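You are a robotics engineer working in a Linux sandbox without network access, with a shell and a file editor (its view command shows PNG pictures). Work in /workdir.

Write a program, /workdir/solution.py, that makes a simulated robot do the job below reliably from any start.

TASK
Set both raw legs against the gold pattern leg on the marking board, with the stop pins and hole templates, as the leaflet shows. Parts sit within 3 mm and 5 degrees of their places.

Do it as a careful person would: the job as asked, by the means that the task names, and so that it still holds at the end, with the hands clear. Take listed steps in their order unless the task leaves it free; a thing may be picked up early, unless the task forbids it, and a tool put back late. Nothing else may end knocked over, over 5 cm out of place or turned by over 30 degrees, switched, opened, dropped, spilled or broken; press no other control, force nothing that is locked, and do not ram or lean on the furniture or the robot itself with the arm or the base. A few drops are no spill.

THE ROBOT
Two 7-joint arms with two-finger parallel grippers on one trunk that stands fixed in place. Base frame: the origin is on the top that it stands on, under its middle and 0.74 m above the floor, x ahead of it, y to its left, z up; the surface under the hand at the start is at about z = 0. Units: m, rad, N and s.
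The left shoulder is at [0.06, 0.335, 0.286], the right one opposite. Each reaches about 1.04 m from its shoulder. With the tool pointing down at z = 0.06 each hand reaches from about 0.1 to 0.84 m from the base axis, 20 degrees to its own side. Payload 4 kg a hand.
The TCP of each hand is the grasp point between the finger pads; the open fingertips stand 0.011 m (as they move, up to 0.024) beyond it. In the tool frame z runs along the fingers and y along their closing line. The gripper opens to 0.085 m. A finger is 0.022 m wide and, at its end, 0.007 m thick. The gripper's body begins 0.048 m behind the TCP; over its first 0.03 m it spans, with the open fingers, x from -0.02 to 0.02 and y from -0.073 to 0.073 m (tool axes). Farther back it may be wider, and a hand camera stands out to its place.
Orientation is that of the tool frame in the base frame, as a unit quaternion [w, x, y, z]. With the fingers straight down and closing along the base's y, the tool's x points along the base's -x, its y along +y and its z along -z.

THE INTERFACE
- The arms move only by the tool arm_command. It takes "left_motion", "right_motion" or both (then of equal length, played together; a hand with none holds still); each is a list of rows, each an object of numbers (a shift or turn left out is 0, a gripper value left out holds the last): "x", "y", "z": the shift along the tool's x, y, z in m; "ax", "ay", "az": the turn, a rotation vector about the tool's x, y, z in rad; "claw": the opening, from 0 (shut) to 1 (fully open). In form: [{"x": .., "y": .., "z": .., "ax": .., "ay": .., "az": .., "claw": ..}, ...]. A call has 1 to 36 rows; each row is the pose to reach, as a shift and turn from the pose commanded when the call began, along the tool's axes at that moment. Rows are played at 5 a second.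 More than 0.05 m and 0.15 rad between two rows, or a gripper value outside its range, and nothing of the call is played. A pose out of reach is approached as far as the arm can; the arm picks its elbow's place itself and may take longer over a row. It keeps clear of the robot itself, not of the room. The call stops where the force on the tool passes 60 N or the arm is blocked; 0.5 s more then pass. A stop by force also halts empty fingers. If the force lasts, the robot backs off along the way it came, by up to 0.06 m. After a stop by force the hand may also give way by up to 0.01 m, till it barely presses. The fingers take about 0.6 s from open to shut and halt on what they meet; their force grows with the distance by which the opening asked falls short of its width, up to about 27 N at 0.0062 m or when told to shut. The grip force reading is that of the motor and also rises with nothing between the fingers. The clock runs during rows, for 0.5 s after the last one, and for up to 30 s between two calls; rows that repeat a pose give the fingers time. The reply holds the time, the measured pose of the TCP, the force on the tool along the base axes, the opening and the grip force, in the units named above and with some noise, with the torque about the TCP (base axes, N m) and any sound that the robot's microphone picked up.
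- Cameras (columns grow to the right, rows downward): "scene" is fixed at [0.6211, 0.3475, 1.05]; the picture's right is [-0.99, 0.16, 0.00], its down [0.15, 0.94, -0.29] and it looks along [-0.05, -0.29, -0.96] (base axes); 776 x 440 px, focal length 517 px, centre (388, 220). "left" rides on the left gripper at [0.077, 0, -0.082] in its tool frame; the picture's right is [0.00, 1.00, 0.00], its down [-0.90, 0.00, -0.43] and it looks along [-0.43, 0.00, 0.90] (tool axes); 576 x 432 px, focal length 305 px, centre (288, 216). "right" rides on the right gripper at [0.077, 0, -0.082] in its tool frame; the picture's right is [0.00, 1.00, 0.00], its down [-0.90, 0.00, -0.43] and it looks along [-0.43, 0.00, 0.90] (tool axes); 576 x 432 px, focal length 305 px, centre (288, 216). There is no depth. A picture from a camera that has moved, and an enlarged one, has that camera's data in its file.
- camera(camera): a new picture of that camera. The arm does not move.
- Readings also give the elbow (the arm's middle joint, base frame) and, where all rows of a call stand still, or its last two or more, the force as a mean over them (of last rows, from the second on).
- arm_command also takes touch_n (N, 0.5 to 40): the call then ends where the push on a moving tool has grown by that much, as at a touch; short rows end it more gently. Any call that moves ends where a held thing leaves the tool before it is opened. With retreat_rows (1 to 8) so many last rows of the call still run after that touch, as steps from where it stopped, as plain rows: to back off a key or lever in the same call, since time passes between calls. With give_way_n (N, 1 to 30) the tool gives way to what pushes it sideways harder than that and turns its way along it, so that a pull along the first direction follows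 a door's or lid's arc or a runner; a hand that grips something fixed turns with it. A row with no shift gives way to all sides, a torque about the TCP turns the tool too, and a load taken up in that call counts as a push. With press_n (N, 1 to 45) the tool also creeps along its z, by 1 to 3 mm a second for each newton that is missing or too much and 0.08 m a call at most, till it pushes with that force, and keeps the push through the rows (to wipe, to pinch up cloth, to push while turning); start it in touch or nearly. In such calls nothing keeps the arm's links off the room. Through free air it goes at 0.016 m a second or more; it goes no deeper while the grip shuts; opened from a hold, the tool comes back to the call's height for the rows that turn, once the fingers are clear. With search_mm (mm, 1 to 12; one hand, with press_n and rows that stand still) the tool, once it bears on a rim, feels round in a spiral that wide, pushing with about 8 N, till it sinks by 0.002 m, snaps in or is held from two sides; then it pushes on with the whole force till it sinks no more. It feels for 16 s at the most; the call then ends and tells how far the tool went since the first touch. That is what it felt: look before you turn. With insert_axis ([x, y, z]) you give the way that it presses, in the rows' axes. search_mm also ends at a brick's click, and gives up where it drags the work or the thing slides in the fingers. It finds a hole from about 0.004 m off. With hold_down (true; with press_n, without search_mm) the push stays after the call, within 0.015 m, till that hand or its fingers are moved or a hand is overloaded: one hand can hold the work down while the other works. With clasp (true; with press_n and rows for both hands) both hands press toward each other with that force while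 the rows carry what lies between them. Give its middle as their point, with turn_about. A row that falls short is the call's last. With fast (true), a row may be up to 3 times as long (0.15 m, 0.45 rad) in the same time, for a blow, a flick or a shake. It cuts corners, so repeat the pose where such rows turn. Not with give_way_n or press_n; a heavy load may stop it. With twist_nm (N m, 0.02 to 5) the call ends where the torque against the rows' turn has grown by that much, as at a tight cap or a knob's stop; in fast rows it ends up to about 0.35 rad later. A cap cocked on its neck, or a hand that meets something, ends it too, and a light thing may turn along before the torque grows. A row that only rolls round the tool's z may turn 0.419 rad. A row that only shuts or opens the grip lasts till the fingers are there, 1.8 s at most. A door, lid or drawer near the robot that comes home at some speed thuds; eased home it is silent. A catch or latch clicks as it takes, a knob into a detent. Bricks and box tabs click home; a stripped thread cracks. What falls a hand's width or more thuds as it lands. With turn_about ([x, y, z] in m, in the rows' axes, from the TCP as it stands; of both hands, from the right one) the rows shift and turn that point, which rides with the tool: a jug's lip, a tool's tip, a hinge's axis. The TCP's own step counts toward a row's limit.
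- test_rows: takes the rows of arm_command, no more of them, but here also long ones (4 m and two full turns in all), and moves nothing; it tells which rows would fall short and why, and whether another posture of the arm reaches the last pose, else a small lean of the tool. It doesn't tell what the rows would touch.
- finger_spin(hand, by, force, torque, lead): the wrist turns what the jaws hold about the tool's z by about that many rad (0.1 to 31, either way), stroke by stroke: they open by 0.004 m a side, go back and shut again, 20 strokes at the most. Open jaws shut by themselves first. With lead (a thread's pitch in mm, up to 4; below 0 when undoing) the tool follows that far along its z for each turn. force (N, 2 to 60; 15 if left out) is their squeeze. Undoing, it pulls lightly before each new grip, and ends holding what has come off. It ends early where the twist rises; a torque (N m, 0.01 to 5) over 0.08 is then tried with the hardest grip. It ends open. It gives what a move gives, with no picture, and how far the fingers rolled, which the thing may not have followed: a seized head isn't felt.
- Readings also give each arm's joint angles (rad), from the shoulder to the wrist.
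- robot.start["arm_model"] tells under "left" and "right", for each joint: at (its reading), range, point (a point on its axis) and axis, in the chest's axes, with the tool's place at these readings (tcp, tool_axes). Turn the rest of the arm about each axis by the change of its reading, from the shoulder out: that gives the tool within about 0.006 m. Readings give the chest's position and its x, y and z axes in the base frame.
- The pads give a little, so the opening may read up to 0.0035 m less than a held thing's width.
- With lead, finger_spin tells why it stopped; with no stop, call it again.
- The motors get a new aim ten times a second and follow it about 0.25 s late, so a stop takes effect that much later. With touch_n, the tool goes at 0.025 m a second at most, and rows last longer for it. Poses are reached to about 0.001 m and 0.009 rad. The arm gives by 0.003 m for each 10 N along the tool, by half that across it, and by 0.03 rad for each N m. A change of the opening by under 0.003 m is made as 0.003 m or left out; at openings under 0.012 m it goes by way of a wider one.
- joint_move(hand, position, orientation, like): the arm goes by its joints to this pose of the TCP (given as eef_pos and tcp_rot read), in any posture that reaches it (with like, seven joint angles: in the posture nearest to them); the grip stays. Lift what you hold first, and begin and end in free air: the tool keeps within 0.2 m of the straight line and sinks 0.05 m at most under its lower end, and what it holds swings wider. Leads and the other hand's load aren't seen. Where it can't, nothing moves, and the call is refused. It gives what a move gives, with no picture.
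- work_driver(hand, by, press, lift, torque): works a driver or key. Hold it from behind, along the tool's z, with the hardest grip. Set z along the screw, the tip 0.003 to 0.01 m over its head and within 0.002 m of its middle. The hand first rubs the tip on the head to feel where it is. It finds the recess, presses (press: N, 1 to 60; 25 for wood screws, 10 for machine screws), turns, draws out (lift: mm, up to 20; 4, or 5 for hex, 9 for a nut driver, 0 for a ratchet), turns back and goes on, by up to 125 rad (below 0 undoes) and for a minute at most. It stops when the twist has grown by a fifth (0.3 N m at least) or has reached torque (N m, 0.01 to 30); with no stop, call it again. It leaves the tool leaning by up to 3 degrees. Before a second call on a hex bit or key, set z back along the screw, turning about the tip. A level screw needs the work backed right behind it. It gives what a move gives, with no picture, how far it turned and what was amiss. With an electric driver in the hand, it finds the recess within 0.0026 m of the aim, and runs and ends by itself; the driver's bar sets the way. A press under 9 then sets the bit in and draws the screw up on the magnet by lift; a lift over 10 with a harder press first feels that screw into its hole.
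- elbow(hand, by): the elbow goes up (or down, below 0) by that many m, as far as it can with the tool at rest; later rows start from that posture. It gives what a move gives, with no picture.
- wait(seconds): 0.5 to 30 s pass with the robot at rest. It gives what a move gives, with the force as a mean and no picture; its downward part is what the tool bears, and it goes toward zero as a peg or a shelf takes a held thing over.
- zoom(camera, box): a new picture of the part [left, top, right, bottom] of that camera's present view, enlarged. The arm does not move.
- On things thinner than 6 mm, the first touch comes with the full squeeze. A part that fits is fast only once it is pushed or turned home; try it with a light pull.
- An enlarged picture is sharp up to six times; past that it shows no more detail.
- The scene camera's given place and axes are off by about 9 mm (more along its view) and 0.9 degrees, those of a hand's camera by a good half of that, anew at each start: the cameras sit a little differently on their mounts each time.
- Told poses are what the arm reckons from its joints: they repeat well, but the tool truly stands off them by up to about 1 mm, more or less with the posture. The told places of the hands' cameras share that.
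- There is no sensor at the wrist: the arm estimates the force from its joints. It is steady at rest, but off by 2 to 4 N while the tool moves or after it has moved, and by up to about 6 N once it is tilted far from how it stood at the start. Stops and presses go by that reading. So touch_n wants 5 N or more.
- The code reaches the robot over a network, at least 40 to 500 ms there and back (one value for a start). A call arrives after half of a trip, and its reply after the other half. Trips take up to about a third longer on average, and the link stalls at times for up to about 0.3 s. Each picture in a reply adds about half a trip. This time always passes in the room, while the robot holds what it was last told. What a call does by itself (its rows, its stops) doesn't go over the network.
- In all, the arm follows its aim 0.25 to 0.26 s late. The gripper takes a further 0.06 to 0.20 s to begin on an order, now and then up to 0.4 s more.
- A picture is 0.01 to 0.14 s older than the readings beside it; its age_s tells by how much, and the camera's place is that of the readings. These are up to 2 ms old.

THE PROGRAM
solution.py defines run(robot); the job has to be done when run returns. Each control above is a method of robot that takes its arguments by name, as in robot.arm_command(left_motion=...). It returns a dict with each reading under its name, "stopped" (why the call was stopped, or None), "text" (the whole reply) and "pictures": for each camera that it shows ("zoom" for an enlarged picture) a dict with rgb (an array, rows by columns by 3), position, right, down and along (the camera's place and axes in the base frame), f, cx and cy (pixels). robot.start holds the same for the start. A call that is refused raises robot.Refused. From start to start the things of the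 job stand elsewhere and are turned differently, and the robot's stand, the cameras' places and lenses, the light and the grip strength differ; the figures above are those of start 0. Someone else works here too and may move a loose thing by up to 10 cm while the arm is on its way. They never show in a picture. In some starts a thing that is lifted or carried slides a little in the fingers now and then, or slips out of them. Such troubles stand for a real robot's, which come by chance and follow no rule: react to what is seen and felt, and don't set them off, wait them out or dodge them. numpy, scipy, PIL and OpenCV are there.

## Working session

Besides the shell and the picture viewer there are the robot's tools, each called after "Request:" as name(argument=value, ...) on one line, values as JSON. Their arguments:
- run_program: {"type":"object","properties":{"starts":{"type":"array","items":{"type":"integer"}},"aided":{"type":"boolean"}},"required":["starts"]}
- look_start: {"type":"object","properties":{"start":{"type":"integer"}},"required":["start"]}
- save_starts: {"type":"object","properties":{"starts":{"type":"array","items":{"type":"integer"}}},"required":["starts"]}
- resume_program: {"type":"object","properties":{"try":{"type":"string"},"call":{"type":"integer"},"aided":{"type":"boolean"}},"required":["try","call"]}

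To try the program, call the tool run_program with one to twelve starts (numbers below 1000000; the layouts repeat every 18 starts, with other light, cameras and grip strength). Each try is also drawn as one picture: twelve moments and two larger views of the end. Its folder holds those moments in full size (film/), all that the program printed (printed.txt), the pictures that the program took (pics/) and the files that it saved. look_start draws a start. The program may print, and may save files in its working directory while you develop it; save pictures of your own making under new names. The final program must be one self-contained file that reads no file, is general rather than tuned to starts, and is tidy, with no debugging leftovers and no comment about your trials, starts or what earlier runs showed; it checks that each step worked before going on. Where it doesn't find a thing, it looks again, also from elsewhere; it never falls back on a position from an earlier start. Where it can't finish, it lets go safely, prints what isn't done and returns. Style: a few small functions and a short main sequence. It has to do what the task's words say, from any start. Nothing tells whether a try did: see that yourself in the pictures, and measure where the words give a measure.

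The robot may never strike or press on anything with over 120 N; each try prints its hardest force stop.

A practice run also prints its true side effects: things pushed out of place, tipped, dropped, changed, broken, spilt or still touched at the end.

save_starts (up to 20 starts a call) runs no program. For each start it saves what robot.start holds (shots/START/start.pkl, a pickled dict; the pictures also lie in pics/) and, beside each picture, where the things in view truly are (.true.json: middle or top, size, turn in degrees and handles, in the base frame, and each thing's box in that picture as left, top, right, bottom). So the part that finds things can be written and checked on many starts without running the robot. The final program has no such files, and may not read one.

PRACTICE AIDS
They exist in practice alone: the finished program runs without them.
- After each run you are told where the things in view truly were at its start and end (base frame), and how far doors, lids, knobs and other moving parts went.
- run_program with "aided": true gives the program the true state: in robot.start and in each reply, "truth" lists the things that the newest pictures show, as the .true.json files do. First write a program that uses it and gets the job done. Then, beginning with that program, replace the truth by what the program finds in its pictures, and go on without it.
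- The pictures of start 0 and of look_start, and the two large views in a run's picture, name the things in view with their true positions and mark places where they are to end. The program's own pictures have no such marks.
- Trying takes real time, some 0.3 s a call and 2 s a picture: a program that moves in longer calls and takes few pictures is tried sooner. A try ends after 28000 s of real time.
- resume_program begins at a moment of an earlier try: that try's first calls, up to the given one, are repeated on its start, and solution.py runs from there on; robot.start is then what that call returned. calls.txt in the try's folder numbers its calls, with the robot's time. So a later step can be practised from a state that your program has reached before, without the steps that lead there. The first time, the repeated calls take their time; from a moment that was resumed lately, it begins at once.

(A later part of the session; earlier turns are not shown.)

```bash
cd /workdir && for r in 026_start2 026_start3; do echo "== $r"; grep -B6 -A3 "!! travel there\|FALSE\|SHORT\|REFUSED" runs/$r/log.txt | cut -c1-200 | head -70; grep "CHOOSE\|END" runs/$r/log.txt; done
```

```text
== 026_start2
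    identify stop pin [ 229. -408.   30.] p33/35 no [0.09 0.09 0.08 0.08]
    identify stop pin [ 230. -458.   30.] p33/36 no [0.06 0.06 0.06 0.06]
    identify stop pin [ 169. -427.   15.] p33/37 OK stop pin [ 179.  -429.6   28. ] yaw -165.6 tilt 0.0[TRUE err [-1. -4. -0.] y-127 t0] [0.62 0.62 0.62 0.62]
  travel right [234. 105. 321.] tilt 30 elbow 7 j [ 1.5  0.3 -0.   1.5  0.6  1.3 -1.7] t 149.9 call 85 cpu 0.1
    locate ok raw leg [414.5  -6.8  88.9] yaw -144.2 tilt 0.0 [-0.8  2.8 -0. ] mm [-0.  -0.   0.4] deg p38:0.65 [TRUE err [-1. -2. -0.] y-145 t0]
    identify raw leg [411.  -2.  15.] p38/39 no [0.7  0.69 0.69 0.69]
    identify raw leg [263. 240.  15.] p38/40 OK raw leg [250.5 247.9  88.9] yaw 74.2 tilt 0.0[FALSE err [-15.   1.  -0.] y74 t0] [0.56 0.48 0.41 0.41]
  travel right [  60. -580.  436.] tilt 0 elbow 5 j [-1.6 -0.1  0.   1.6  0.   1.7 -0. ] t 171.5 call 96 cpu 0.4
  travel left [ 294. -197.   91.] tilt 0 elbow 26 j [ 1.1  0.8 -0.1  1.3  0.1  1.  -1.9] t 198.9 call 107 cpu 0.5
  travel left [ 295. -196.   91.] tilt 0 elbow 31 j [ 1.1  0.8 -0.2  1.3  0.1  1.   1.6] t 216.5 call 118 cpu 0.1
--
      #230 [ 290.1 -170.5  183. ] F [0.7, 0.0, 3.1] gap 25.6 
SEAT left raw leg YES [-0.4  0.1 -0.3] mm [ 0.   0.2 -0. ] deg p73:0.79 p74:0.74
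  travel left [294. 151. 321.] tilt 30 elbow 15 j [-0.2  0.1 -0.4  1.9 -0.5  1.4  2.1] t 414.7 call 237 cpu 0.1
CHOOSE far raw leg direct right raw leg [250.5 247.9  88.9] yaw 74.2 tilt 0.0 cost 6.9 tilt 15/15 w16 cpu 0.4
  travel left [ 60. 580. 436.] tilt 0 elbow 3 j [-1.6 -0.2 -0.   1.6 -0.   1.7  0. ] t 429.4 call 244 cpu 0.3
      #245 [  59.9 -580.   435.8] F [-0.3, 0.4, -0.4] gap 25.6 
  !! travel there is no free way 
Trying again: there is no free way
  travel right [206. 100. 320.] tilt 30 elbow 10 j [ 1.6  0.3 -0.1  1.6  0.6  1.3 -1.8] t 446.6 call 252 cpu 0.4
    locate ok raw leg [251.4 248.8  88.9] yaw 73.5 tilt 0.0 [ 0.9  1.  -0. ] mm [ 0.   0.  -0.6] deg p76:0.45 [FALSE err [-14.   2.  -0.] y74 t0]
CHOOSE far raw leg direct left raw leg [251.4 248.8  88.9] yaw 73.5 tilt 0.0 cost 7.9 tilt 0/0 w16 cpu 0.4
  travel right [  60. -579.  436.] tilt 0 elbow 3 j [-1.6 -0.1 -0.   1.6 -0.   1.7  0. ] t 463.9 call 261 cpu 0.4
      #262 [ 60.2 580.  435.7] F [1.4, 1.3, 0.5] gap 25.6 
  travel left [272. 201. 231.] tilt 0 elbow 2 j [ 0.3 -0.  -0.2  2.2 -0.   1.  -0.2] t 476.0 call 267 cpu 0.2
    locate LOST raw leg [251.4 248.8  88.9] yaw 73.5 tilt 0.0 [0. 0. 0.] mm [-0.  0.  0.] deg p77:0.21 p78:0.16 [FALSE err [-14.   2.  -0.] y74 t0]
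  !! take the raw leg is not where it was p77:0.21 p78:0.16
Trying again: the raw leg is not where it was
      #270 [272.6 200.9 230.7] F [1.0, -0.6, 0.4] gap 25.6 
--
    locate ok pin block [ 229.7 -432.1   11. ] yaw -89.7 tilt 0.0 [-0.4 -0.6  0. ] mm [-0.  -0.   0.4] deg p95:0.79 [TRUE err [-0. -2. -0.] y-90 t0]
    locate ok hole template [  69.6 -444.5   11. ] yaw 16.7 tilt 0.0 [-0.2 -0.8 -0. ] mm [-0.   0.  -0.2] deg p95:0.74 [TRUE err [-0. -1. -0.] y17 t0]
    locate ok stop pin [ 179.5 -428.    28. ] yaw -166.9 tilt 0.0 [ 0.2 -0.3 -0. ] mm [-0.   0.   0.1] deg p95:0.76 [TRUE err [-1. -2. -0.] y-127 t0]
CHOOSE left stop pin direct left stop pin [ 179.5 -428.    28. ] yaw -166.9 tilt 0.0 cost 4.6 tilt 15/15 w16 cpu 1.0
  travel right [  60. -579.  436.] tilt 0 elbow 3 j [-1.6 -0.1 -0.   1.6 -0.   1.7  0. ] t 626.7 call 345 cpu 0.2
      #346 [ 60.1 579.6 435.1] F [0.8, -0.3, 1.9] gap 25.6 
  !! travel there is no free way 
Trying again: there is no free way
  travel left [ 60. 580. 435.] tilt 0 elbow 3 j [-1.6 -0.1 -0.   1.6 -0.   1.7  0. ] t 628.9 call 347 cpu 0.0
  travel right [ 207. -292.  321.] tilt 30 elbow 1 j [ 0.9 -0.2 -0.1  2.1  0.3  1.6 -2.4] t 642.3 call 352 cpu 0.2
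CHOOSE gold pattern leg direct right gold pattern leg [ 425.4 -400.4   88.9] yaw -138.4 tilt 0.0 cost 4.1 tilt 15/15 w16 cpu 0.1
CHOOSE left raw leg direct left raw leg [414.7  -7.2  88.9] yaw -145.3 tilt 0.0 cost 5.6 tilt 15/15 w16 cpu 0.3
CHOOSE far raw leg direct right raw leg [250.5 247.9  88.9] yaw 74.2 tilt 0.0 cost 6.9 tilt 15/15 w16 cpu 0.4
CHOOSE far raw leg direct left raw leg [251.4 248.8  88.9] yaw 73.5 tilt 0.0 cost 7.9 tilt 0/0 w16 cpu 0.4
CHOOSE far raw leg direct right raw leg [261.2 245.1  88.9] yaw 74.1 tilt 0.0 cost 8.2 tilt 0/0 w16 cpu 1.8
CHOOSE left stop pin direct left stop pin [ 179.5 -428.    28. ] yaw -166.9 tilt 0.0 cost 4.6 tilt 15/15 w16 cpu 1.0
CHOOSE left stop pin direct left stop pin [ 179.6 -427.8   28. ] yaw -166.8 tilt 0.0 cost 4.8 tilt 30/30 w16 cpu 0.7
CHOOSE far stop pin direct right stop pin [ 369.3 -532.4   28. ] yaw 16.2 tilt 0.0 cost 3.9 tilt 15/15 w16 cpu 0.4
CHOOSE near hole template detour to hole template [421.3  10.8  11. ] yaw 88.9 tilt 0.0 right hole template [ 415.9 -518.8   11. ] yaw 36.3 tilt 0.0 cost 20.4 tilt 0/0 w42 cpu 2.0
CHOOSE near hole template direct left hole template [421.5  11.8  11. ] yaw 88.8 tilt 0.0 cost 4.1 tilt 0/0 w42 cpu 0.8
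CHOOSE right hole template detour to hole template [  78.9 -554.7   11. ] yaw 53.4 tilt 0.0 right hole template [  68.4 -443.6   11. ] yaw 17.3 tilt 0.0 cost 23.6 tilt 30/30 w18 cpu 0.8
CHOOSE right hole template direct right hole template [  77.8 -554.6   11. ] yaw 53.7 tilt 0.0 cost 6.2 tilt 30/30 w42 cpu 0.5
END cpu 68.339716532 board marking board [ 295.  -197.5   13. ] yaw -0.1 tilt 0.0
== 026_start3
    locate ok gold pattern leg [ 412.9 -383.    88.9] yaw -86.1 tilt 0.0 [-1.8 -0.1 -0. ] mm [ 0.  -0.  -0.2] deg p19:0.83 [TRUE err [ 2.  1. -0.] y-86 t0]
    locate ok pin block [ 281.8 -329.4   11. ] yaw 90.3 tilt 0.0 [-1.1 -0.7 -0. ] mm [-0.  -0.   0.2] deg p19:0.76 [TRUE err [ 2.  1. -0.] y-90 t0]
    identify hole template [ 270. -487.   11.] p19/20 OK hole template [ 275.3 -492.3   11. ] yaw 52.4 tilt 0.0[TRUE err [ 2.  2. -0.] y52 t0] [0.86 0.86 0.86 0.86]
    identify hole template [ 192. -355.   11.] p19/21 OK hole template [ 179.2 -358.4   11. ] yaw 98.5 tilt 0.0[TRUE err [ 2.  1. -0.] y99 t0] [0.91 0.91 0.91 0.79]
    identify stop pin [ 282. -354.   30.] p19/22 no [0. 0. 0. 0.]
    identify stop pin [ 282. -304.   30.] p19/23 no [0.06 0.06 0.   0.  ]
    identify stop pin [ 186. -205.   15.] p19/24 OK stop pin [ 177.4 -197.1    8. ] yaw -41.0 tilt 90.0[FALSE err [-17.  19. -20.] y-51 t0] [0.62 0.62 0.62 0.62]
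    identify stop pin [ 195. -214.   15.] p19/25 no [0.61 0.61 0.6  0.6 ]
    identify stop pin [ 252. -436.   15.] p19/26 OK stop pin [ 260.5 -430.4   28. ] yaw -171.7 tilt 0.0[TRUE err [ 2.  2. -0.] y-59 t0] [0.69 0.69 0.69 0.69]
  travel right [  60. -580.  436.] tilt 0 elbow 5 j [-1.6 -0.1 -0.   1.6  0.   1.7  0. ] t 148.1 call 77 cpu 0.2
--
      #155 [ 340.5 -105.   202.8] F [1.1, -0.5, -7.4] gap 16.0 
      #156 [ 341.7 -104.2  202.3] F [1.6, -0.7, -7.5] gap 16.0 
      #157 [ 341.4 -105.   190.1] F [0.6, 1.1, 2.9] gap 16.0 
      #158 [ 340.5 -105.9  190. ] F [0.5, -1.8, 1.0] gap 25.6 
SEAT gold pattern leg YES [-0.3 -0.8 -0.1] mm [0.1 0.1 0. ] deg p47:0.89 p48:0.90
  travel right [190.  68. 320.] tilt 30 elbow 17 j [ 1.5  0.3 -0.1  1.7  0.6  1.3 -1.8] t 317.1 call 165 cpu 0.1
    locate LOST stop pin [ 177.4 -197.1    8. ] yaw -41.0 tilt 90.0 [0. 0. 0.] mm [-0.  0.  0.] deg p49:0.05 [FALSE err [-17.  19. -20.] y-51 t0]
    locate LOST stop pin [ 177.4 -197.1    8. ] yaw -41.0 tilt 90.0 [0. 0. 0.] mm [-0.  0.  0.] deg p50:0.02 [FALSE err [-17.  19. -20.] y-51 t0]
    locate ok raw leg [198.9 150.9  88.9] yaw 106.9 tilt 0.0 [-0.7  1.8 -0. ] mm [ 0.   0.  -0.6] deg p49:0.83 [TRUE err [-0.  2. -0.] y107 t0]
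    locate ok raw leg [384.  370.8  88.9] yaw 24.7 tilt 0.0 [-1.1  2.  -0. ] mm [0.  0.  0.3] deg p49:0.73 [TRUE err [-1.  1. -0.] y24 t0]
    identify stop pin [414. 359.  15.] p49/51 no [0.32 0.31 0.31 0.16]
--
  travel right [360. 158. 321.] tilt 30 elbow 51 j [ 0.6  0.4 -0.4  1.5 -0.1  0.8  0.5] t 369.9 call 202 cpu 0.0
    locate ok raw leg [386.5 371.1  88.9] yaw 24.2 tilt 0.0 [ 2.5  0.4 -0. ] mm [ 0.  -0.  -0.5] deg p66:0.73 [TRUE err [ 2.  1. -0.] y24 t0]
CHOOSE far raw leg direct left raw leg [386.5 371.1  88.9] yaw 24.2 tilt 0.0 cost 7.3 tilt 15/15 w16 cpu 0.2
  travel right [  60. -580.  436.] tilt 0 elbow 3 j [-1.6 -0.1 -0.   1.6 -0.   1.7  0. ] t 386.5 call 211 cpu 0.3
      #212 [ 59.3 579.8 435.6] F [0.7, 1.5, -0.9] gap 26.4 
  travel left [354. 343. 225.] tilt 15 elbow 18 j [-0.8  0.1 -0.5  2.1 -0.3  0.9 -1.5] t 400.3 call 217 cpu 0.2
    locate LOST raw leg [386.5 371.1  88.9] yaw 24.2 tilt 0.0 [0. 0. 0.] mm [-0. -0.  0.] deg p67:0.05 p68:0.03 [FALSE err [-34.  40.  -0.] y29 t0]
  !! take the raw leg is not where it was p67:0.05 p68:0.03
Trying again: the raw leg is not where it was
      #220 [353.9 343.4 225.5] F [1.7, 1.3, -1.6] gap 26.4 
CHOOSE gold pattern leg direct right gold pattern leg [ 413.2 -383.1   88.9] yaw -86.5 tilt 0.0 cost 4.3 tilt 0/0 w16 cpu 0.1
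CHOOSE left raw leg direct right raw leg [198.9 150.9  88.9] yaw 106.9 tilt 0.0 cost 5.2 tilt 15/15 w16 cpu 0.2
CHOOSE far raw leg direct left raw leg [386.5 371.1  88.9] yaw 24.2 tilt 0.0 cost 7.3 tilt 15/15 w16 cpu 0.2
CHOOSE far raw leg direct left raw leg [421.1 331.1  88.9] yaw 30.0 tilt 0.0 cost 7.2 tilt 0/0 w16 cpu 0.3
CHOOSE left stop pin direct left stop pin [ 194.3 -216.8   28. ] yaw -163.9 tilt 0.0 cost 3.5 tilt 0/0 w16 cpu 0.7
CHOOSE far stop pin direct left stop pin [ 259.9 -429.9   28. ] yaw -177.0 tilt 0.0 cost 4.8 tilt 30/30 w16 cpu 0.4
CHOOSE far stop pin direct left stop pin [ 291.8 -420.2   28. ] yaw -179.4 tilt 0.0 cost 4.6 tilt 30/30 w16 cpu 0.5
CHOOSE near hole template direct right hole template [ 274.6 -491.7   11. ] yaw 51.6 tilt 0.0 cost 6.5 tilt 15/15 w42 cpu 1.2
CHOOSE right hole template direct right hole template [ 177.4 -360.2   11. ] yaw 99.4 tilt 0.0 cost 7.0 tilt 45/45 w42 cpu 0.3
END cpu 49.704715545 board marking board [346.6 -94.   13. ] yaw 0.2 tilt 0.0
```

```bash
cd /workdir && ls && wc -l src/*.py && cat src/10_geometry.py src/20_things.py src/30_planning.py
```

```text
aik.py
base.py
bg
build.sh
col.py
colstat.py
dev.py
devhook.py
dims.py
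dims2.py
drop.py
e1.py
e10.py
e11.py
e2.py
e3.py
e4.py
e5.py
e6.py
e7.py
e8.py
e9.py
ed.py
ev.py
ev1.py
ev2.py
ev3.py
ev4.py
ev5.py
exp.py
exp_ik.py
exp_ik2.py
exp_survey.py
kin.py
lay.py
lg.sh
lib.py
meas.py
mk.sh
mont.py
none.py
o1.py
o2.py
o3.py
o4.py
o5.py
pics
runs
sh.py
sheet.py
shots
solution.py
src
src_ctx2
src_ctx3
src_ctx5
start0
t.py
t1.py
t2.py
t3.py
t4.py
t5.py
t6.py
t7.py
t8.py
tfall.py
ti.py
tplan.py
v
vfail.py
x7.npy
x7b.npy
  147 src/10_geometry.py
  150 src/20_things.py
  288 src/30_planning.py
  231 src/40_vision.py
   93 src/50_arm.py
  239 src/60_bench.py
  191 src/70_job.py
 1339 total
"""Set the pattern leg, two raw legs, two stop pins and two hole templates on the marking board.

Every thing is known by its shape and is found by fitting that shape to edges in the pictures.
Poses are 4 x 4 matrices in the base frame. Shapes are given in mm, all else in m and rad.
"""
from contextlib import suppress
from dataclasses import dataclass, replace
from functools import cache
from itertools import islice, pairwise, product

import cv2
import numpy as np
from numpy.linalg import inv, norm
from scipy.ndimage import gaussian_filter1d
from scipy.spatial import ConvexHull
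from scipy.spatial.transform import Rotation

MM = 0.001


class Trouble(Exception):
    """A step did not work as planned."""


# ---------------------------------------------------------------- geometry

def pose(position=(0, 0, 0), turn=(0, 0, 0)):
    matrix = np.eye(4)
    matrix[:3, :3] = Rotation.from_rotvec(turn).as_matrix()
    matrix[:3, 3] = position
    return matrix


def spin(x=0.0, y=0.0, z=0.0):
    """A turn by degrees about x, then y, then z."""
    return pose(turn=Rotation.from_euler("xyz", [x, y, z], degrees=True).as_rotvec())


def shifted(poses, shift):
    poses = np.array(poses)
    poses[..., :3, 3] += shift
    return poses


def raised(poses, height):
    return shifted(poses, (0, 0, height))


def apply(poses, points):
    return np.atleast_2d(points) @ poses[..., :3, :3].swapaxes(-1, -2) + poses[..., None, :3, 3]


def turn_of(matrix):
    return Rotation.from_matrix(matrix[..., :3, :3]).as_rotvec()


def difference(a, b):
    """Distance and angle between two poses."""
    return norm(a[:3, 3] - b[:3, 3]), norm(turn_of(inv(a) @ b))


def between(a, b, step, turn_step):
    """Evenly spaced poses on the straight way from a to b, without a."""
    distance, angle = difference(a, b)
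    count = int(max(1, np.ceil(distance / step), np.ceil(angle / turn_step)))
    share = np.arange(1, count + 1)[:, None] / count
    poses = shifted(np.tile(a, (count, 1, 1)), share * (b[:3, 3] - a[:3, 3]))
    poses[:, :3, :3] = a[:3, :3] @ Rotation.from_rotvec(share * turn_of(inv(a) @ b)).as_matrix()
    return poses


def unit(vectors):
    return vectors / np.maximum(norm(vectors, axis=-1, keepdims=True), 1e-12)


def box(x, y, z):
    return np.array(list(product(x, y, z)), float)


def circle(x, y, z, radius, corners=24):
    angle = np.arange(corners) * 2 * np.pi / corners
    return np.c_[x + radius * np.cos(angle), y + radius * np.sin(angle), np.full(corners, z)]


def lathe(x, y, *profile):
    return np.vstack([circle(x, y, z, radius) for z, radius in profile])


class Shape:
    """Convex pieces and flat round marks, with their edges cut into short bits."""

    def __init__(self, pieces, marks=(), bit=8):
        self.pieces = [piece * MM for piece in pieces]
        self.corners = np.vstack(self.pieces)
        self.middle = (self.corners.min(0) + self.corners.max(0)) / 2
        self.radius = norm(self.corners - self.middle, axis=1).max()
        hulls = [ConvexHull(piece) for piece in self.pieces]
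        cores = np.array([piece.mean(0) for piece in self.pieces])
        self.balance = np.average(cores, 0, [hull.volume for hull in hulls])
        self.planes = [np.unique(hull.equations.round(7), axis=0) for hull in hulls]
        edges = [(*edge, k) for k, hull in enumerate(hulls) for edge in self.edges_of(hull)]
        for ring in (circle(*mark) * MM for mark in marks):
            edges += [(a, b, (0, 0, 1), (0, 0, 1), -1) for a, b in zip(ring, np.roll(ring, 1, 0))]
        bits = []
        for a, b, left, right, k in edges:
            count = int(np.ceil(norm(b - a) / (bit * MM)))
            bits += [(a + (b - a) * (i + 0.5) / count, (b - a) / count / 2, left, right, (k, k, k)) for i in range(count)]
        bits = np.array(bits)
        at, left, right = bits[:, 0], bits[:, 2] * 0.3 * MM, bits[:, 3] * 0.3 * MM
        flush = (self.distance(at + left - right) < 0) | (self.distance(at - left + right) < 0)
        flush &= self.distance(at + left + right) > 0
        self.at, self.half, self.left, self.right, owner = bits[~flush].swapaxes(0, 1)
        self.owner = owner[:, 0].astype(int)    # the piece of each bit, or -1 for a mark
        bend = (self.left * self.right).sum(1)
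        self.sharp = (bend < 0.8) | (bend > 0.99999)
        self.inner = self.at + 0.4 * (cores[self.owner] - self.at) * (self.owner >= 0)[:, None]
        points = np.vstack([self.corners, self.at, self.inner])
        self.skin = points[np.unique((points / (1.5 * bit * MM)).round(), axis=0, return_index=True)[1]]

    @staticmethod
    def edges_of(hull):
        for i, (triangle, neighbours) in enumerate(zip(hull.simplices, hull.neighbors)):
            for k, j in enumerate(neighbours):
                left, right = hull.equations[[i, j], :3]
                if i < j and left @ right < 0.9999:
                    yield *hull.points[np.delete(triangle, k)], left, right

    def distance(self, points):
        """How far the points are outside the shape; never overstated."""
        return np.min([(p[:, :3] @ points.T + p[:, 3:]).max(0) for p in self.planes], axis=0)

    def hides(self, points, eye):
        hidden = np.zeros(len(points), bool)
        for planes in self.planes:
            height = points @ planes[:, :3].T + planes[:, 3] + MM
            slope = (eye - points) @ planes[:, :3].T + 1e-12
            enter = np.where(slope < 0, -height / slope, 0).max(1)
            leave = np.where(slope > 0, -height / slope, 1).min(1)
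            hidden |= enter.clip(0, 1) < leave.clip(0, 1)
        return hidden

    def outline(self, eye):
        """The edge bits that show from the eye, which is given in the shape's frame."""
        sight = unit(eye - self.at)
        facing = np.sort([(self.left * sight).sum(1), (self.right * sight).sum(1)], axis=0)
        shown = np.flatnonzero((facing[0] < 0) & (facing[1] > 0) | self.sharp & (facing[0] > 0.2))
        return shown[~self.hides(self.at[shown], eye)]


# ---------------------------------------------------------------- the things of the job

@dataclass(eq=False)
class Kind:
    name: str
    shape: Shape
    colour: str = ""
    rests: tuple = (np.eye(4),)     # the ways in which it can lie on the table
    turns: int = 1                  # how often it looks the same in a turn about its own z
    grips: tuple = ()
    sink: float = 0.0               # how deep it goes into its seat
    lean: float = 90.0              # how far the tool may lean when it is seated, in degrees
    weight: float = 0.0             # in N, where it matters
    ends: tuple = ((0, 0, 0),) * 2  # a light and a dark point, by which its ends are told apart


@dataclass(eq=False)
class Thing:
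    kind: Kind
    pose: np.ndarray

    @property
    def middle(self):
        return apply(self.pose, self.kind.shape.middle)[0]

    @property
    def skin(self):
        return apply(self.pose, self.kind.shape.skin)

    def moved(self, motion):
        return Thing(self.kind, motion @ self.pose)


@dataclass(eq=False)
class Grip:
    pose: np.ndarray                # of the tool, in the thing's frame
    width: float
    cost: float


def fingertip(gap):
    """How far the fingertips stand beyond the TCP."""
    return np.interp(gap, [0.016, 0.042, 0.060, 0.085], [0.0242, 0.022, 0.0189, 0.0108])


def place(x, y, z, *turn):
    return pose(np.array([x, y, z]) * MM) @ spin(*turn)


def grips(frame, width, yaws, tilts, depth, sides=(0,), cost=0.0):
    """Grips from the frame's z side. Its origin lies on the pads by depth from the tips and by side from their middle."""
    return [Grip(frame @ spin(180, tilt, yaw) @ place(side, 0, depth - fingertip(width * MM) / MM),
                 width * MM, cost + abs(side) / 20) for yaw, tilt, side in product(yaws, tilts, sides)]


def low_grips(frame, width, yaws, cost):
    """Grips across a rod along the frame's z that leave the fingers clear of what the rod lies on."""
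    return [grip for tilt in np.radians([30, 45, 60, 75, 90]) for grip in grips(
        frame, width, yaws, np.degrees([tilt, -tilt]), (6.4 - 11 * np.cos(tilt)) / np.sin(tilt), cost=cost)]


def lying(shape, *turns):
    return [raised(turn, -apply(turn, shape.corners)[:, 2].min()) for turn in turns]


def leg(name, colour, cut, holes):
    bar, length, edge = (-47.8, -32.2), (-47.8, 47.8), 41.75
    plate = [(-47.8, -47.8), (edge, -47.8), (edge, edge - cut), (edge - cut, edge), (-47.8, edge)]
    shape = Shape([box(bar, bar, (0, 177.8)), box(length, bar, (0, 15.8)), box(bar, length, (0, 15.8)),
                   np.array([(x, y, z) for x, y in plate for z in (0, 3)])], holes)
    yaws = range(0, 360, 90)
    holds = (grips(place(-40, -40, 160), 16, yaws, [0], 14, sides=(0, -6, 6))
             + grips(place(-40, -40, 160), 16, yaws, (-15, 15), 14, sides=(0, -10, 10))
             + grips(place(-40, -40, 145), 16, yaws, (-30, 30, -45, 45, -60, 60, -75, 75), 19))
    for height in (60, 85, 110):
        holds += low_grips(place(-40, -40, height), 16, yaws, 3)
    for bar_end in (place(-40, 30, 8, -90), place(30, -40, 8, -90, 0, -90)):
        holds += grips(bar_end, 16, (0, 180), range(-60, 61, 20), 14, cost=3)
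    return Kind(name, shape, colour, lying(shape, spin(), spin(x=90), spin(y=-90)), 1, holds, 9 * MM, 20, 8)


def pin():
    shape = Shape([lathe(0, 0, (14, 8), (54.5, 8), (56, 6.5)), lathe(0, 0, (0, 3.5), (2, 5), (14, 5))], bit=5)
    holds = grips(place(0, 0, 47), 16, [0], (0, -15, 15, -30, 30, -45, 45), 10)
    for height, width, cost in [(44, 16, 1), (54, 16, 4), (30, 16, 3), (2, 10, 6)]:
        holds += low_grips(place(0, 0, height), width, [0], cost)
    for depth, cost in [(5, 3), (2, 5)]:
        holds += grips(place(0, 0, 28, 90), 56, (0, 180), [0], depth, (0, -6, 6, -10, 10), cost)
    return Kind("stop pin", shape, "dark", lying(shape, spin(), spin(y=90)), 24, holds, 14 * MM,
                ends=((0, 0, 7), (0, 0, 49)))


def template():
    feet = [box((-9, 9), (17 * side, 20.9 * side), (0, 10)) for side in (-1, 1)]
    shape = Shape([box((-9, 9), (-20.9, 20.9), (10, 22)), *feet],
                  [(0, 8.2, 22, 3.7), (0, -8.2, 22, 6.1), (0, -8.2, 22, 4.1)], bit=4)
    upright, around = range(-45, 46, 15), range(-180, 180, 15)
    holds = (grips(place(0, 0, 16), 42, (0, 180), upright, 7) + grips(place(0, 0, 17), 18, (90, 270), upright, 5, cost=0.5)
             + grips(place(0, 0, 16), 18, (90, 270), around, 3, cost=2))
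    for depth, cost in [(-1, 2), (-5, 4)]:
        holds += grips(place(0, 0, 11), 42, (0, 180), around, depth, cost=cost)
    rests = lying(shape, spin(), spin(y=90), spin(y=-90), spin(x=180), spin(x=90), spin(x=-90))
    return Kind("hole template", shape, "red", rests, 1, holds, 10 * MM, ends=((0, 8, 22), (0, -8, 22)))


def board():
    tops = [((-93.3, -88.8), (-58.4, -30.4)), ((-100.9, -94.8), (-12.5, 19.5)), ((102.1, 108.2), (-14.5, 1.5))]
    stops = [np.vstack([box(x, y, [24.1]), box(np.add(x, (-2, 2)), np.add(y, (-2, 2)), (16, 22.1))])
             for top in tops for x, y in (top, top[::-1])]
    dowel = lathe(-59.4, -59.4, (16, 3.25), (23, 3.25), (26, 1.5))
    holes = [(12.05, 80.2, 15.2, 5.5), (80.2, 12.05, 15.2, 5.5)]
    washers = [(x, y, 17.4, 8) for x, y in product((-106.1, 106.1), repeat=2)]
    slab = box((-119.4, 119.4), (-119.4, 119.4), (0, 16))
    return Kind("marking board", Shape([slab, dowel, *stops], holes + washers), "blue")


def leaflet():
    sheet = np.array([(x, y, z) for x, z in [(-96.5, 0), (96.5, 0), (53.5, 265)] for y in (-210, 210)], float)
    return Kind("leaflet", Shape([sheet], bit=20), "pale")


GOLD = leg("gold pattern leg", "gold", 16.3, [(15, 15, 3, 3.75), (36, -40, 16, 2.5), (-40, 36, 16, 2.5)])
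RAW = leg("raw leg", "grey", 0, [])
PIN, TEMPLATE, BOARD, LEAFLET = pin(), template(), board(), leaflet()
BLOCK = Kind("pin block", Shape([box((-50, 50), (-22, 22), (0, 22))], [(-25, 0, 22, 5.5), (25, 0, 22, 5.5)], 5),
             "wood", turns=2)
WALL = Kind("wall", Shape([box((0, 500), (-1500, 1500), (0, 1500))], bit=1000))
STAND = Kind("robot's stand", Shape([
    lathe(0, 0, (0, 50), (85, 50)), box((-105, 72), (-27, 27), (85, 112)),
    np.vstack([circle(0, 0, 110, 22), circle(-215, 0, 1000, 22)]),
    *[lathe(60, y, (0, 57), (335, 57)) for y in (-330, 330)]], bit=1000))


@dataclass(eq=False)
class Step:
    name: str
    kind: Kind
    place: np.ndarray               # in the board's frame, whose x points to the leaflet
    bias: tuple = (0, 0, 0)         # mm off the place, away from other parts and toward the chamfers


STEPS = [Step("gold pattern leg", GOLD, place(-44.4, -44.4, 16, 0, 0, 180)),
         Step("left raw leg", RAW, place(-44.4, 51.6, 16, 0, 0, 90), (-0.6, 0.6, 0)),
         Step("far raw leg", RAW, place(51.6, -44.4, 16, 0, 0, -90), (0.6, -0.6, 0)),
         Step("left stop pin", PIN, place(12.05, 80.2, 2), (0.6, 0, 0)),
         Step("far stop pin", PIN, place(80.2, 12.05, 2), (0, 0.6, 0)),
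         Step("near hole template", TEMPLATE, place(-80.4, 3.6, 22, 0, 0, 180)),
         Step("right hole template", TEMPLATE, place(3.6, -80.4, 22, 0, 0, 90))]


# ---------------------------------------------------------------- reach and free room

UPPER_ARM, FOREARM, WRIST_TO_TCP = 0.4208, 0.3145, 0.3095
ARM_WEIGHTS, SHOULDER_TORQUE = (17.2, 20.6, 10.6), 34.0     # N as if at the elbow, the wrist and the TCP; N m
CAMERA = pose((0.077, 0, -0.082)) @ spin(y=-25.5) @ spin(z=90)
BACK_OFF = pose((0, 0, -0.06))
FINGER_ROOM, LIFT = 10 * MM, 32 * MM
ALOFT = 0.3                         # above this height the hand is over all things
LINKS = np.array([link for link in product((-1, 0, 1), repeat=4) if 0 < norm(link) < 2])
RANDOM = np.random.default_rng(0)


def posture(shoulder, tools):
    """Joint angles with the elbow up, the elbow and wrist points, and how far the nearest limit is."""
    wrist = tools[:, :3, 3] - WRIST_TO_TCP * tools[:, :3, 2]
    x, y, z = (wrist - shoulder).T
    out, span, heading = np.hypot(x, y), np.sqrt(x * x + y * y + z * z), np.arctan2(y, x)
    bend = np.arccos(np.clip((span**2 - UPPER_ARM**2 - FOREARM**2) / (2 * UPPER_ARM * FOREARM), -1, 1))
    lean = np.arctan2(out, z) - np.arctan2(FOREARM * np.sin(bend), UPPER_ARM + FOREARM * np.cos(bend))
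    elbow = shoulder + UPPER_ARM * np.c_[np.sin(lean) * x / out, np.sin(lean) * y / out, np.cos(lean)]
    side, ahead = np.c_[-y, x, 0 * z] / out[:, None], unit(wrist - elbow)
    hand = np.stack([np.cross(side, ahead), side, ahead], axis=1) @ tools[:, :3, :3]
    twist, nod = np.arctan2(hand[:, 1, 2], hand[:, 0, 2]), np.arccos(hand[:, 2, 2].clip(-1, 1))
    roll = np.arctan2(-hand[:, 2, 1], hand[:, 2, 0])
    palm_to_shoulders = norm((abs(tools[:, :3, 3] - 0.095 * tools[:, :3, 2]) - abs(shoulder))[:, :2], axis=1)
    slack = np.min([2.48 - bend, bend - 0.3, 1.95 - nod, nod - 0.2, 1.8 - abs(twist), 2.75 - abs(roll),
                    2.4 - abs(heading), 5 * (out - 0.15), 20 * (palm_to_shoulders - 0.115)], axis=0)
    return np.c_[heading, lean, 0 * lean, bend, twist, nod, roll], elbow, wrist, slack


def strain(shoulder, tools, weight):
    """The share of the shoulder's strength that it takes to hold up the arm and that weight at each tool pose."""
    _, elbow, wrist, _ = posture(shoulder, tools)
    levers = np.array([elbow, wrist, tools[:, :3, 3]]) - shoulder
    return norm(levers.T[:2] @ np.add(ARM_WEIGHTS, (0, 0, weight)), axis=0) / SHOULDER_TORQUE


def filled(x, y, z, radius):
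    """Balls (x, y, z, radius) that fill a box given in mm."""
    axes = [np.linspace(a + radius, b - radius, int(np.ceil((b - a - 2 * radius) / (1.6 * radius))) + 1)
            for a, b in (x, y, z)]
    return box(*axes) @ np.eye(3, 4) * MM + (0, 0, 0, radius * MM)


@cache
def hand_balls(gap):
    """The hand in its tool frame, as balls; all but the fingers with room to spare."""
    y, tip = gap / 2 / MM, fingertip(gap) / MM
    finger = np.vstack([filled((-11, 11), (y, y + 7), (tip - 38, tip), 3.5),
                        filled((-11, 11), (y, y + 10), (tip - 24, tip - 8), 5),
                        filled((-11, 11), (y, y + 14), (tip - 44, tip - 18), 7),
                        filled((-14, 14), (y + 2, y + 34), (tip - 66, tip - 36), 14),
                        filled((-20, 20), (25, 77), (-100, -38), 20)])
    body = [filled((-28, 28), (-45, 45), (-110, -46), 28), filled((-46, 46), (-46, 46), (-265, -85), 46),
            filled((-54, 54), (-54, 54), (-364, -230), 54), filled((30, 92), (-54, 54), (-188, -130), 29),
            filled((55, 105), (-25, 25), (-135, -73), 25)]
    return np.vstack([finger, finger * (1, -1, 1, 1), *body])


@cache
def hand_in_view(gap):
    """What the hand hides from its own camera."""
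    y, tip = gap / 2 / MM - 1.5, fingertip(gap) / MM
    finger = np.vstack([box((-14, 14), (y, y + 17), [tip + 3]), box((-18, 18), (y, y + 44), [tip - 36]),
                        box((-24, 24), (max(y - 25, 5), 85), [-65])])
    return Kind("hand", Shape([finger, finger * (1, -1, 1), box((-28, 28), (-50, 50), (-70, -46))], bit=1000))


def clearance(balls, things):
    """For each set of balls, the least distance to the table and the things, up to 3 cm."""
    flat = balls.reshape(-1, 4)
    x, y, z, radii = np.float32(flat.T).copy()
    room, reach = np.minimum(z - radii, 0.03), radii + 0.03
    lows, highs = np.array([x, y, z]) - reach, np.array([x, y, z]) + reach
    for thing in things:
        corners = np.float32(apply(thing.pose, thing.kind.shape.corners))[..., None]
        near = np.flatnonzero(((lows < corners.max(0)) & (highs > corners.min(0))).all(0))
        if len(near):
            distance = thing.kind.shape.distance(apply(inv(thing.pose), flat[near, :3])) - radii[near]
            room[near] = np.minimum(room[near], distance)
    return room.reshape(balls.shape[:-1]).min(-1)


def robot_balls(shoulder, tools, gap, load=None):
    """Hand, load and arm at each of the tool poses. The load's pose is in the tool frame."""
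    balls = hand_balls(round(gap, 3))
    if load:
        balls = np.vstack([balls, load.skin @ np.eye(3, 4)])
    _, elbow, wrist, _ = posture(shoulder, tools)
    share = np.linspace(0, 1, 6)[:, None, None]
    links = np.vstack([elbow + share * (wrist - elbow), elbow + 0.45 * share * (shoulder - elbow)]).swapaxes(0, 1)
    sway = 0.03 * (tools[:, 2, 3:] < ALOFT) * np.r_[0 * balls[:, 3], np.linspace(1, 0, 6), np.linspace(1, 0.5, 6)]
    radii = np.r_[balls[:, 3], np.linspace(0.09, 0.06, 6), np.linspace(0.09, 0.07, 6)] + sway
    return np.dstack([np.concatenate([apply(tools, balls[:, :3]), links], axis=1), radii])


def effort(shoulder, tools, gap, things, load=None):
    """How awkward each tool pose is: infinite if it is out of reach or touches something."""
    slack = posture(shoulder, tools)[3]
    room = np.zeros(len(tools))
    if (slack > 0).any():
        room[slack > 0] = clearance(robot_balls(shoulder, tools[slack > 0], gap, load), things)
    return np.where(room > 1 * MM, 0.006 / (room + 1e-9) + (0.5 - slack).clip(0), np.inf)


def lattice(shoulder, start, goal):
    """Tool poses by four whole numbers: swing about the shoulder, reach, height and turn. The start is at zero.

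    Returns the function that gives the poses, and the numbers of the goal."""
    x, y, z = (np.array([start[:3, 3], goal[:3, 3]]) - shoulder).T
    first, last = np.c_[np.arctan2(y, x), np.hypot(x, y), z, (0, 1)]
    turn = turn_of(pose(turn=(0, 0, first[0] - last[0])) @ goal @ inv(start))

    def poses(changes, rounds):
        heading, out, up, share = (first + changes).T
        swing = Rotation.from_rotvec(np.outer(changes[:, 0] + 2 * np.pi * rounds * share, (0, 0, 1)))
        tools = np.tile(start, (len(changes), 1, 1))
        tools[:, :3, :3] = (swing * Rotation.from_rotvec(np.outer(share, turn))).as_matrix() @ start[:3, :3]
        tools[:, :3, 3] = shoulder + np.c_[out * np.cos(heading), out * np.sin(heading), up]
        return tools

    roll = posture(shoulder, poses(np.linspace(0 * first, last - first, 40), 0))[0][:, 6]
    rounds = round((np.unwrap(roll)[-1] - roll[-1]) / (2 * np.pi))
    mesh = np.array([0.05, 0.022, 0.025, 0.22 / max(norm(turn + (0, 0, 2 * np.pi * rounds)), 0.22)])
    end = ((last - first) / mesh).round().astype(int)
    end[3] = max(end[3], 1)

    def nodes(numbers):
        share = np.where(end != 0, numbers / np.where(end, end, 1), numbers[:, 3:] / end[3]).clip(0, 1)
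        return poses(numbers * mesh + share * (last - first - end * mesh), rounds)

    return nodes, end


def carrying(shoulder, tools, load, things):
    """How bad a fall of the load would be from each tool pose; infinite where the arm cannot hold it up."""
    height = apply(tools, load.skin)[..., 2].min(1)
    ground = apply(tools, load.middle) * (1, 1, 0) @ np.eye(3, 4) + (0, 0, 0.06, 0.03)
    harm = 15 * height + 30 * (0.03 - clearance(ground, things))
    return np.where(strain(shoulder, tools, load.kind.weight) < 1, harm, np.inf)


def cheapest_path(tolls, toll_of, first, last, limit):
    """The cheapest chain of cells of the array from first to last, by A* search. Unknown tolls are asked for."""
    def cells(indices):
        return np.transpose(np.unravel_index(indices, tolls.shape))

    flat, links = tolls.reshape(-1), LINKS @ tolls.strides // tolls.itemsize
    start, goal = np.ravel_multi_index(np.transpose([first, last]), tolls.shape)
    spent, before, front = np.full(flat.size, np.inf), np.zeros(flat.size, int), np.array([start])
    spent[start] = asked = 0
    while len(front) and asked < 50000:
        ahead = norm(cells(front) - last, axis=1)
        outlook = spent[front] + 2.2 * ahead
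        if outlook.min() >= min(spent[goal], limit):
            break
        now, front = np.split(front[outlook.argsort()], [2 + len(front) // 30])
        near = now[:, None] + links
        fresh = np.unique(near[np.isnan(flat[near])])
        flat[fresh], asked = toll_of(cells(fresh)) if len(fresh) else 0, asked + len(fresh)
        costs = spent[now, None] + flat[near] * norm(LINKS, axis=1)
        better = np.argwhere(costs < spent[near])
        better = tuple(better[np.argsort(-costs[tuple(better.T)])].T)
        spent[near[better]], before[near[better]] = costs[better], now[better[0]]
        front = np.union1d(front, near[better])
    path = [goal]
    while path[0] != start and np.isfinite(spent[goal]):
        path.insert(0, before[path[0]])
    return cells(path), spent[goal]


def find_way(shoulder, start, goal, gap, things, load=None, limit=np.inf):
    """Poses from start to goal that keep clear of the things, closer together where it is tight, and their cost."""
    if load:                        # a fallen leg may reach under the leaflet
        skin = load.moved(start).skin @ np.eye(3, 4)
        things = [thing for thing in things if thing.kind is not LEAFLET or clearance(skin, [thing]) > 0]
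    nodes, end = lattice(shoulder, start, goal)
    origin = (12, 12, 2, 1) - np.minimum(end, 0)
    tolls = np.pad(np.full(abs(end) + (23, 23, 13, 1), np.nan), 1, constant_values=np.inf)

    def toll_of(cells):
        tools = nodes(cells - origin)
        costs = effort(shoulder, tools, gap, things, load)
        return 0.3 + costs + 5 * costs**2 + (carrying(shoulder, tools, load, things) if load else 0)

    cramped, blocked = np.isinf(effort(shoulder, np.array([start, goal]), gap, things, load))
    for _ in range(0 if blocked else 12):
        path, cost = cheapest_path(tolls, toll_of, origin, origin + end, limit)
        if np.isinf(cost):
            break
        stretches = [between(a, b, 0.008, 0.04) for a, b in pairwise(nodes(path - origin))]
        costs = [effort(shoulder, stretch, gap, things, load) for stretch in stretches]
        bad = [k for k in range(int(cramped), len(costs)) if np.isinf(costs[k]).any()]
        if not bad:
            way = np.vstack(stretches)
            return way[(np.hstack(costs) > 0.6) | (np.arange(len(way))[::-1] % 3 == 0)], cost
        tolls[tuple(path[max(bad[0], 1)])] = np.inf
    return None, np.inf


def lift_off(shoulder, tool, gap, things, load):
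    """The tool pose at which the load can be lifted: this one, or one to which it can be drawn over the table."""
    inward = unit((shoulder - tool[:3, 3]) * (1, 1, 0))
    for distance, heading in product(np.arange(0, 0.25, 0.02), (0, 20, -20, 40, -40, 60, -60)):
        goal = shifted(tool, apply(spin(z=heading), distance * inward)[0])
        way = raised(between(tool, goal, 0.01, 1), 4 * MM)
        if (strain(shoulder, raised(goal[None], LIFT), load.kind.weight) < 0.99
                and (not distance or np.isfinite(effort(shoulder, way, gap, things, load)).all())):
            return goal
    raise Trouble(f"the {load.kind.name} stands too far out")


@dataclass
class Move:
    """One way to take a thing and set it down at a goal."""
    arm: "Arm"
    thing: Thing
    grip: Grip                      # in the frame of the thing as it lies
    goal: np.ndarray
    cost: float
    step: Step = None               # the step whose place the goal is, if any

    @property
    def tool(self):
        return self.thing.pose @ self.grip.pose


def same_turns(kind):
    return np.array([spin(z=360 * k / kind.turns) for k in range(kind.turns)])


def grip_costs(arm, kind, at, things, lean=90):
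    """For each of its like turns and each grip, how awkward it is to come to or leave a thing at that pose."""
    tools = at @ same_turns(kind)[:, None] @ np.array([grip.pose for grip in kind.grips])
    widths, down = np.array([grip.width for grip in kind.grips]), -tools[..., 2, 2]
    slant = abs(tools[..., 2, 1])
    lever = norm((apply(tools, (0, 0, 0.012)) - apply(at, kind.shape.balance))[..., 0, :2], axis=-1)
    costs = np.where((slant < 0.4) & (down > np.cos(np.radians(lean))) & (lever < 0.08),
                     3 * (1 - down) + 4 * slant + (lever / 0.03)**3, np.inf)
    costs += 60 * (strain(arm.shoulder, tools.reshape(-1, 4, 4), kind.weight).reshape(costs.shape) - 0.96).clip(0)
    costs += sum(3 * np.exp(-(((tools - tried) * (2, 2, 2, 15))**2).sum((2, 3))) for tried in arm.tried)
    with_it = things + [Thing(kind, at)]
    for width in set(widths):
        for step, lift, gap, around in [(np.eye(4), 0, width + FINGER_ROOM, with_it), (np.eye(4), 0, width, things),
                                        (np.eye(4), LIFT, width, things), (BACK_OFF, 0, width + FINGER_ROOM, with_it)]:
            left = (widths == width) & np.isfinite(costs)
            if left.any():
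                costs[left] += effort(arm.shoulder, raised(tools[left] @ step, lift), gap, around) / 2
    return costs


def free_spots(kind, things, board, count):
    """Random poses in which a thing of that kind could lie on the table with room around it."""
    found = []
    while len(found) < count:
        rest = kind.rests[max(RANDOM.integers(-1, len(kind.rests)), 0)]
        spot = board.pose @ pose(RANDOM.uniform((-0.3, -0.42, 0), (0.16, 0.42, 0))) @ spin(z=RANDOM.uniform(0, 360)) @ rest
        if clearance(apply(spot, kind.shape.skin) * (1, 1, 0) @ np.eye(3, 4) + (0, 0, 0.05, 0.02), things) > 0.025:
            found.append(spot)
    return found


def moves(arms, thing, goal, things, spots):
    """The easiest moves of the thing to the goal; or, with spots, to one of those from which it can get there."""
    kind, turns, places = thing.kind, same_turns(thing.kind), np.array([goal, *spots])
    own = np.array([grip.cost for grip in kind.grips])
    taking = np.array([grip_costs(arm, kind, thing.pose, things) for arm in arms]) + own
    if np.isinf(taking).all():
        return
    setting = np.array([[grip_costs(arm, kind, at, things, 90 if count else kind.lean) for arm in arms]
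                        for count, at in enumerate(places)])
    easiest, onward = setting.min(2), np.r_[0, np.full(len(spots), np.inf)]
    for _ in range(3 if spots else 0):
        onward[1:] = 10 + (easiest[1:] + own + (easiest + onward[:, None, None]).min(0)).min((1, 2))
    onward += [4 * difference(thing.pose, at)[0] + 10 * difference(at, goal)[0] for at in places]
    onward[0] += np.inf if spots else 0
    goals = places[:, None, None] @ turns @ inv(turns)[:, None]
    turning = 0.2 * norm(turn_of((inv(thing.pose) @ goals).reshape(-1, 4, 4)), axis=1).reshape(goals.shape[:3])
    total = taking[:, :, None] + setting[:, :, None] + (turning + onward[:, None, None])[:, None, ..., None]
    while np.isfinite(total.min()):
        at, arm, taken, put, grip = best = np.unravel_index(total.argmin(), total.shape)
        yield Move(arms[arm], thing, replace(kind.grips[grip], pose=turns[taken] @ kind.grips[grip].pose),
                   goals[at, taken, put], total[best])
        total[at, arm] += 0.3
        total[at, arm, :, :, grip] += 0.5
        total[best] = np.inf
```

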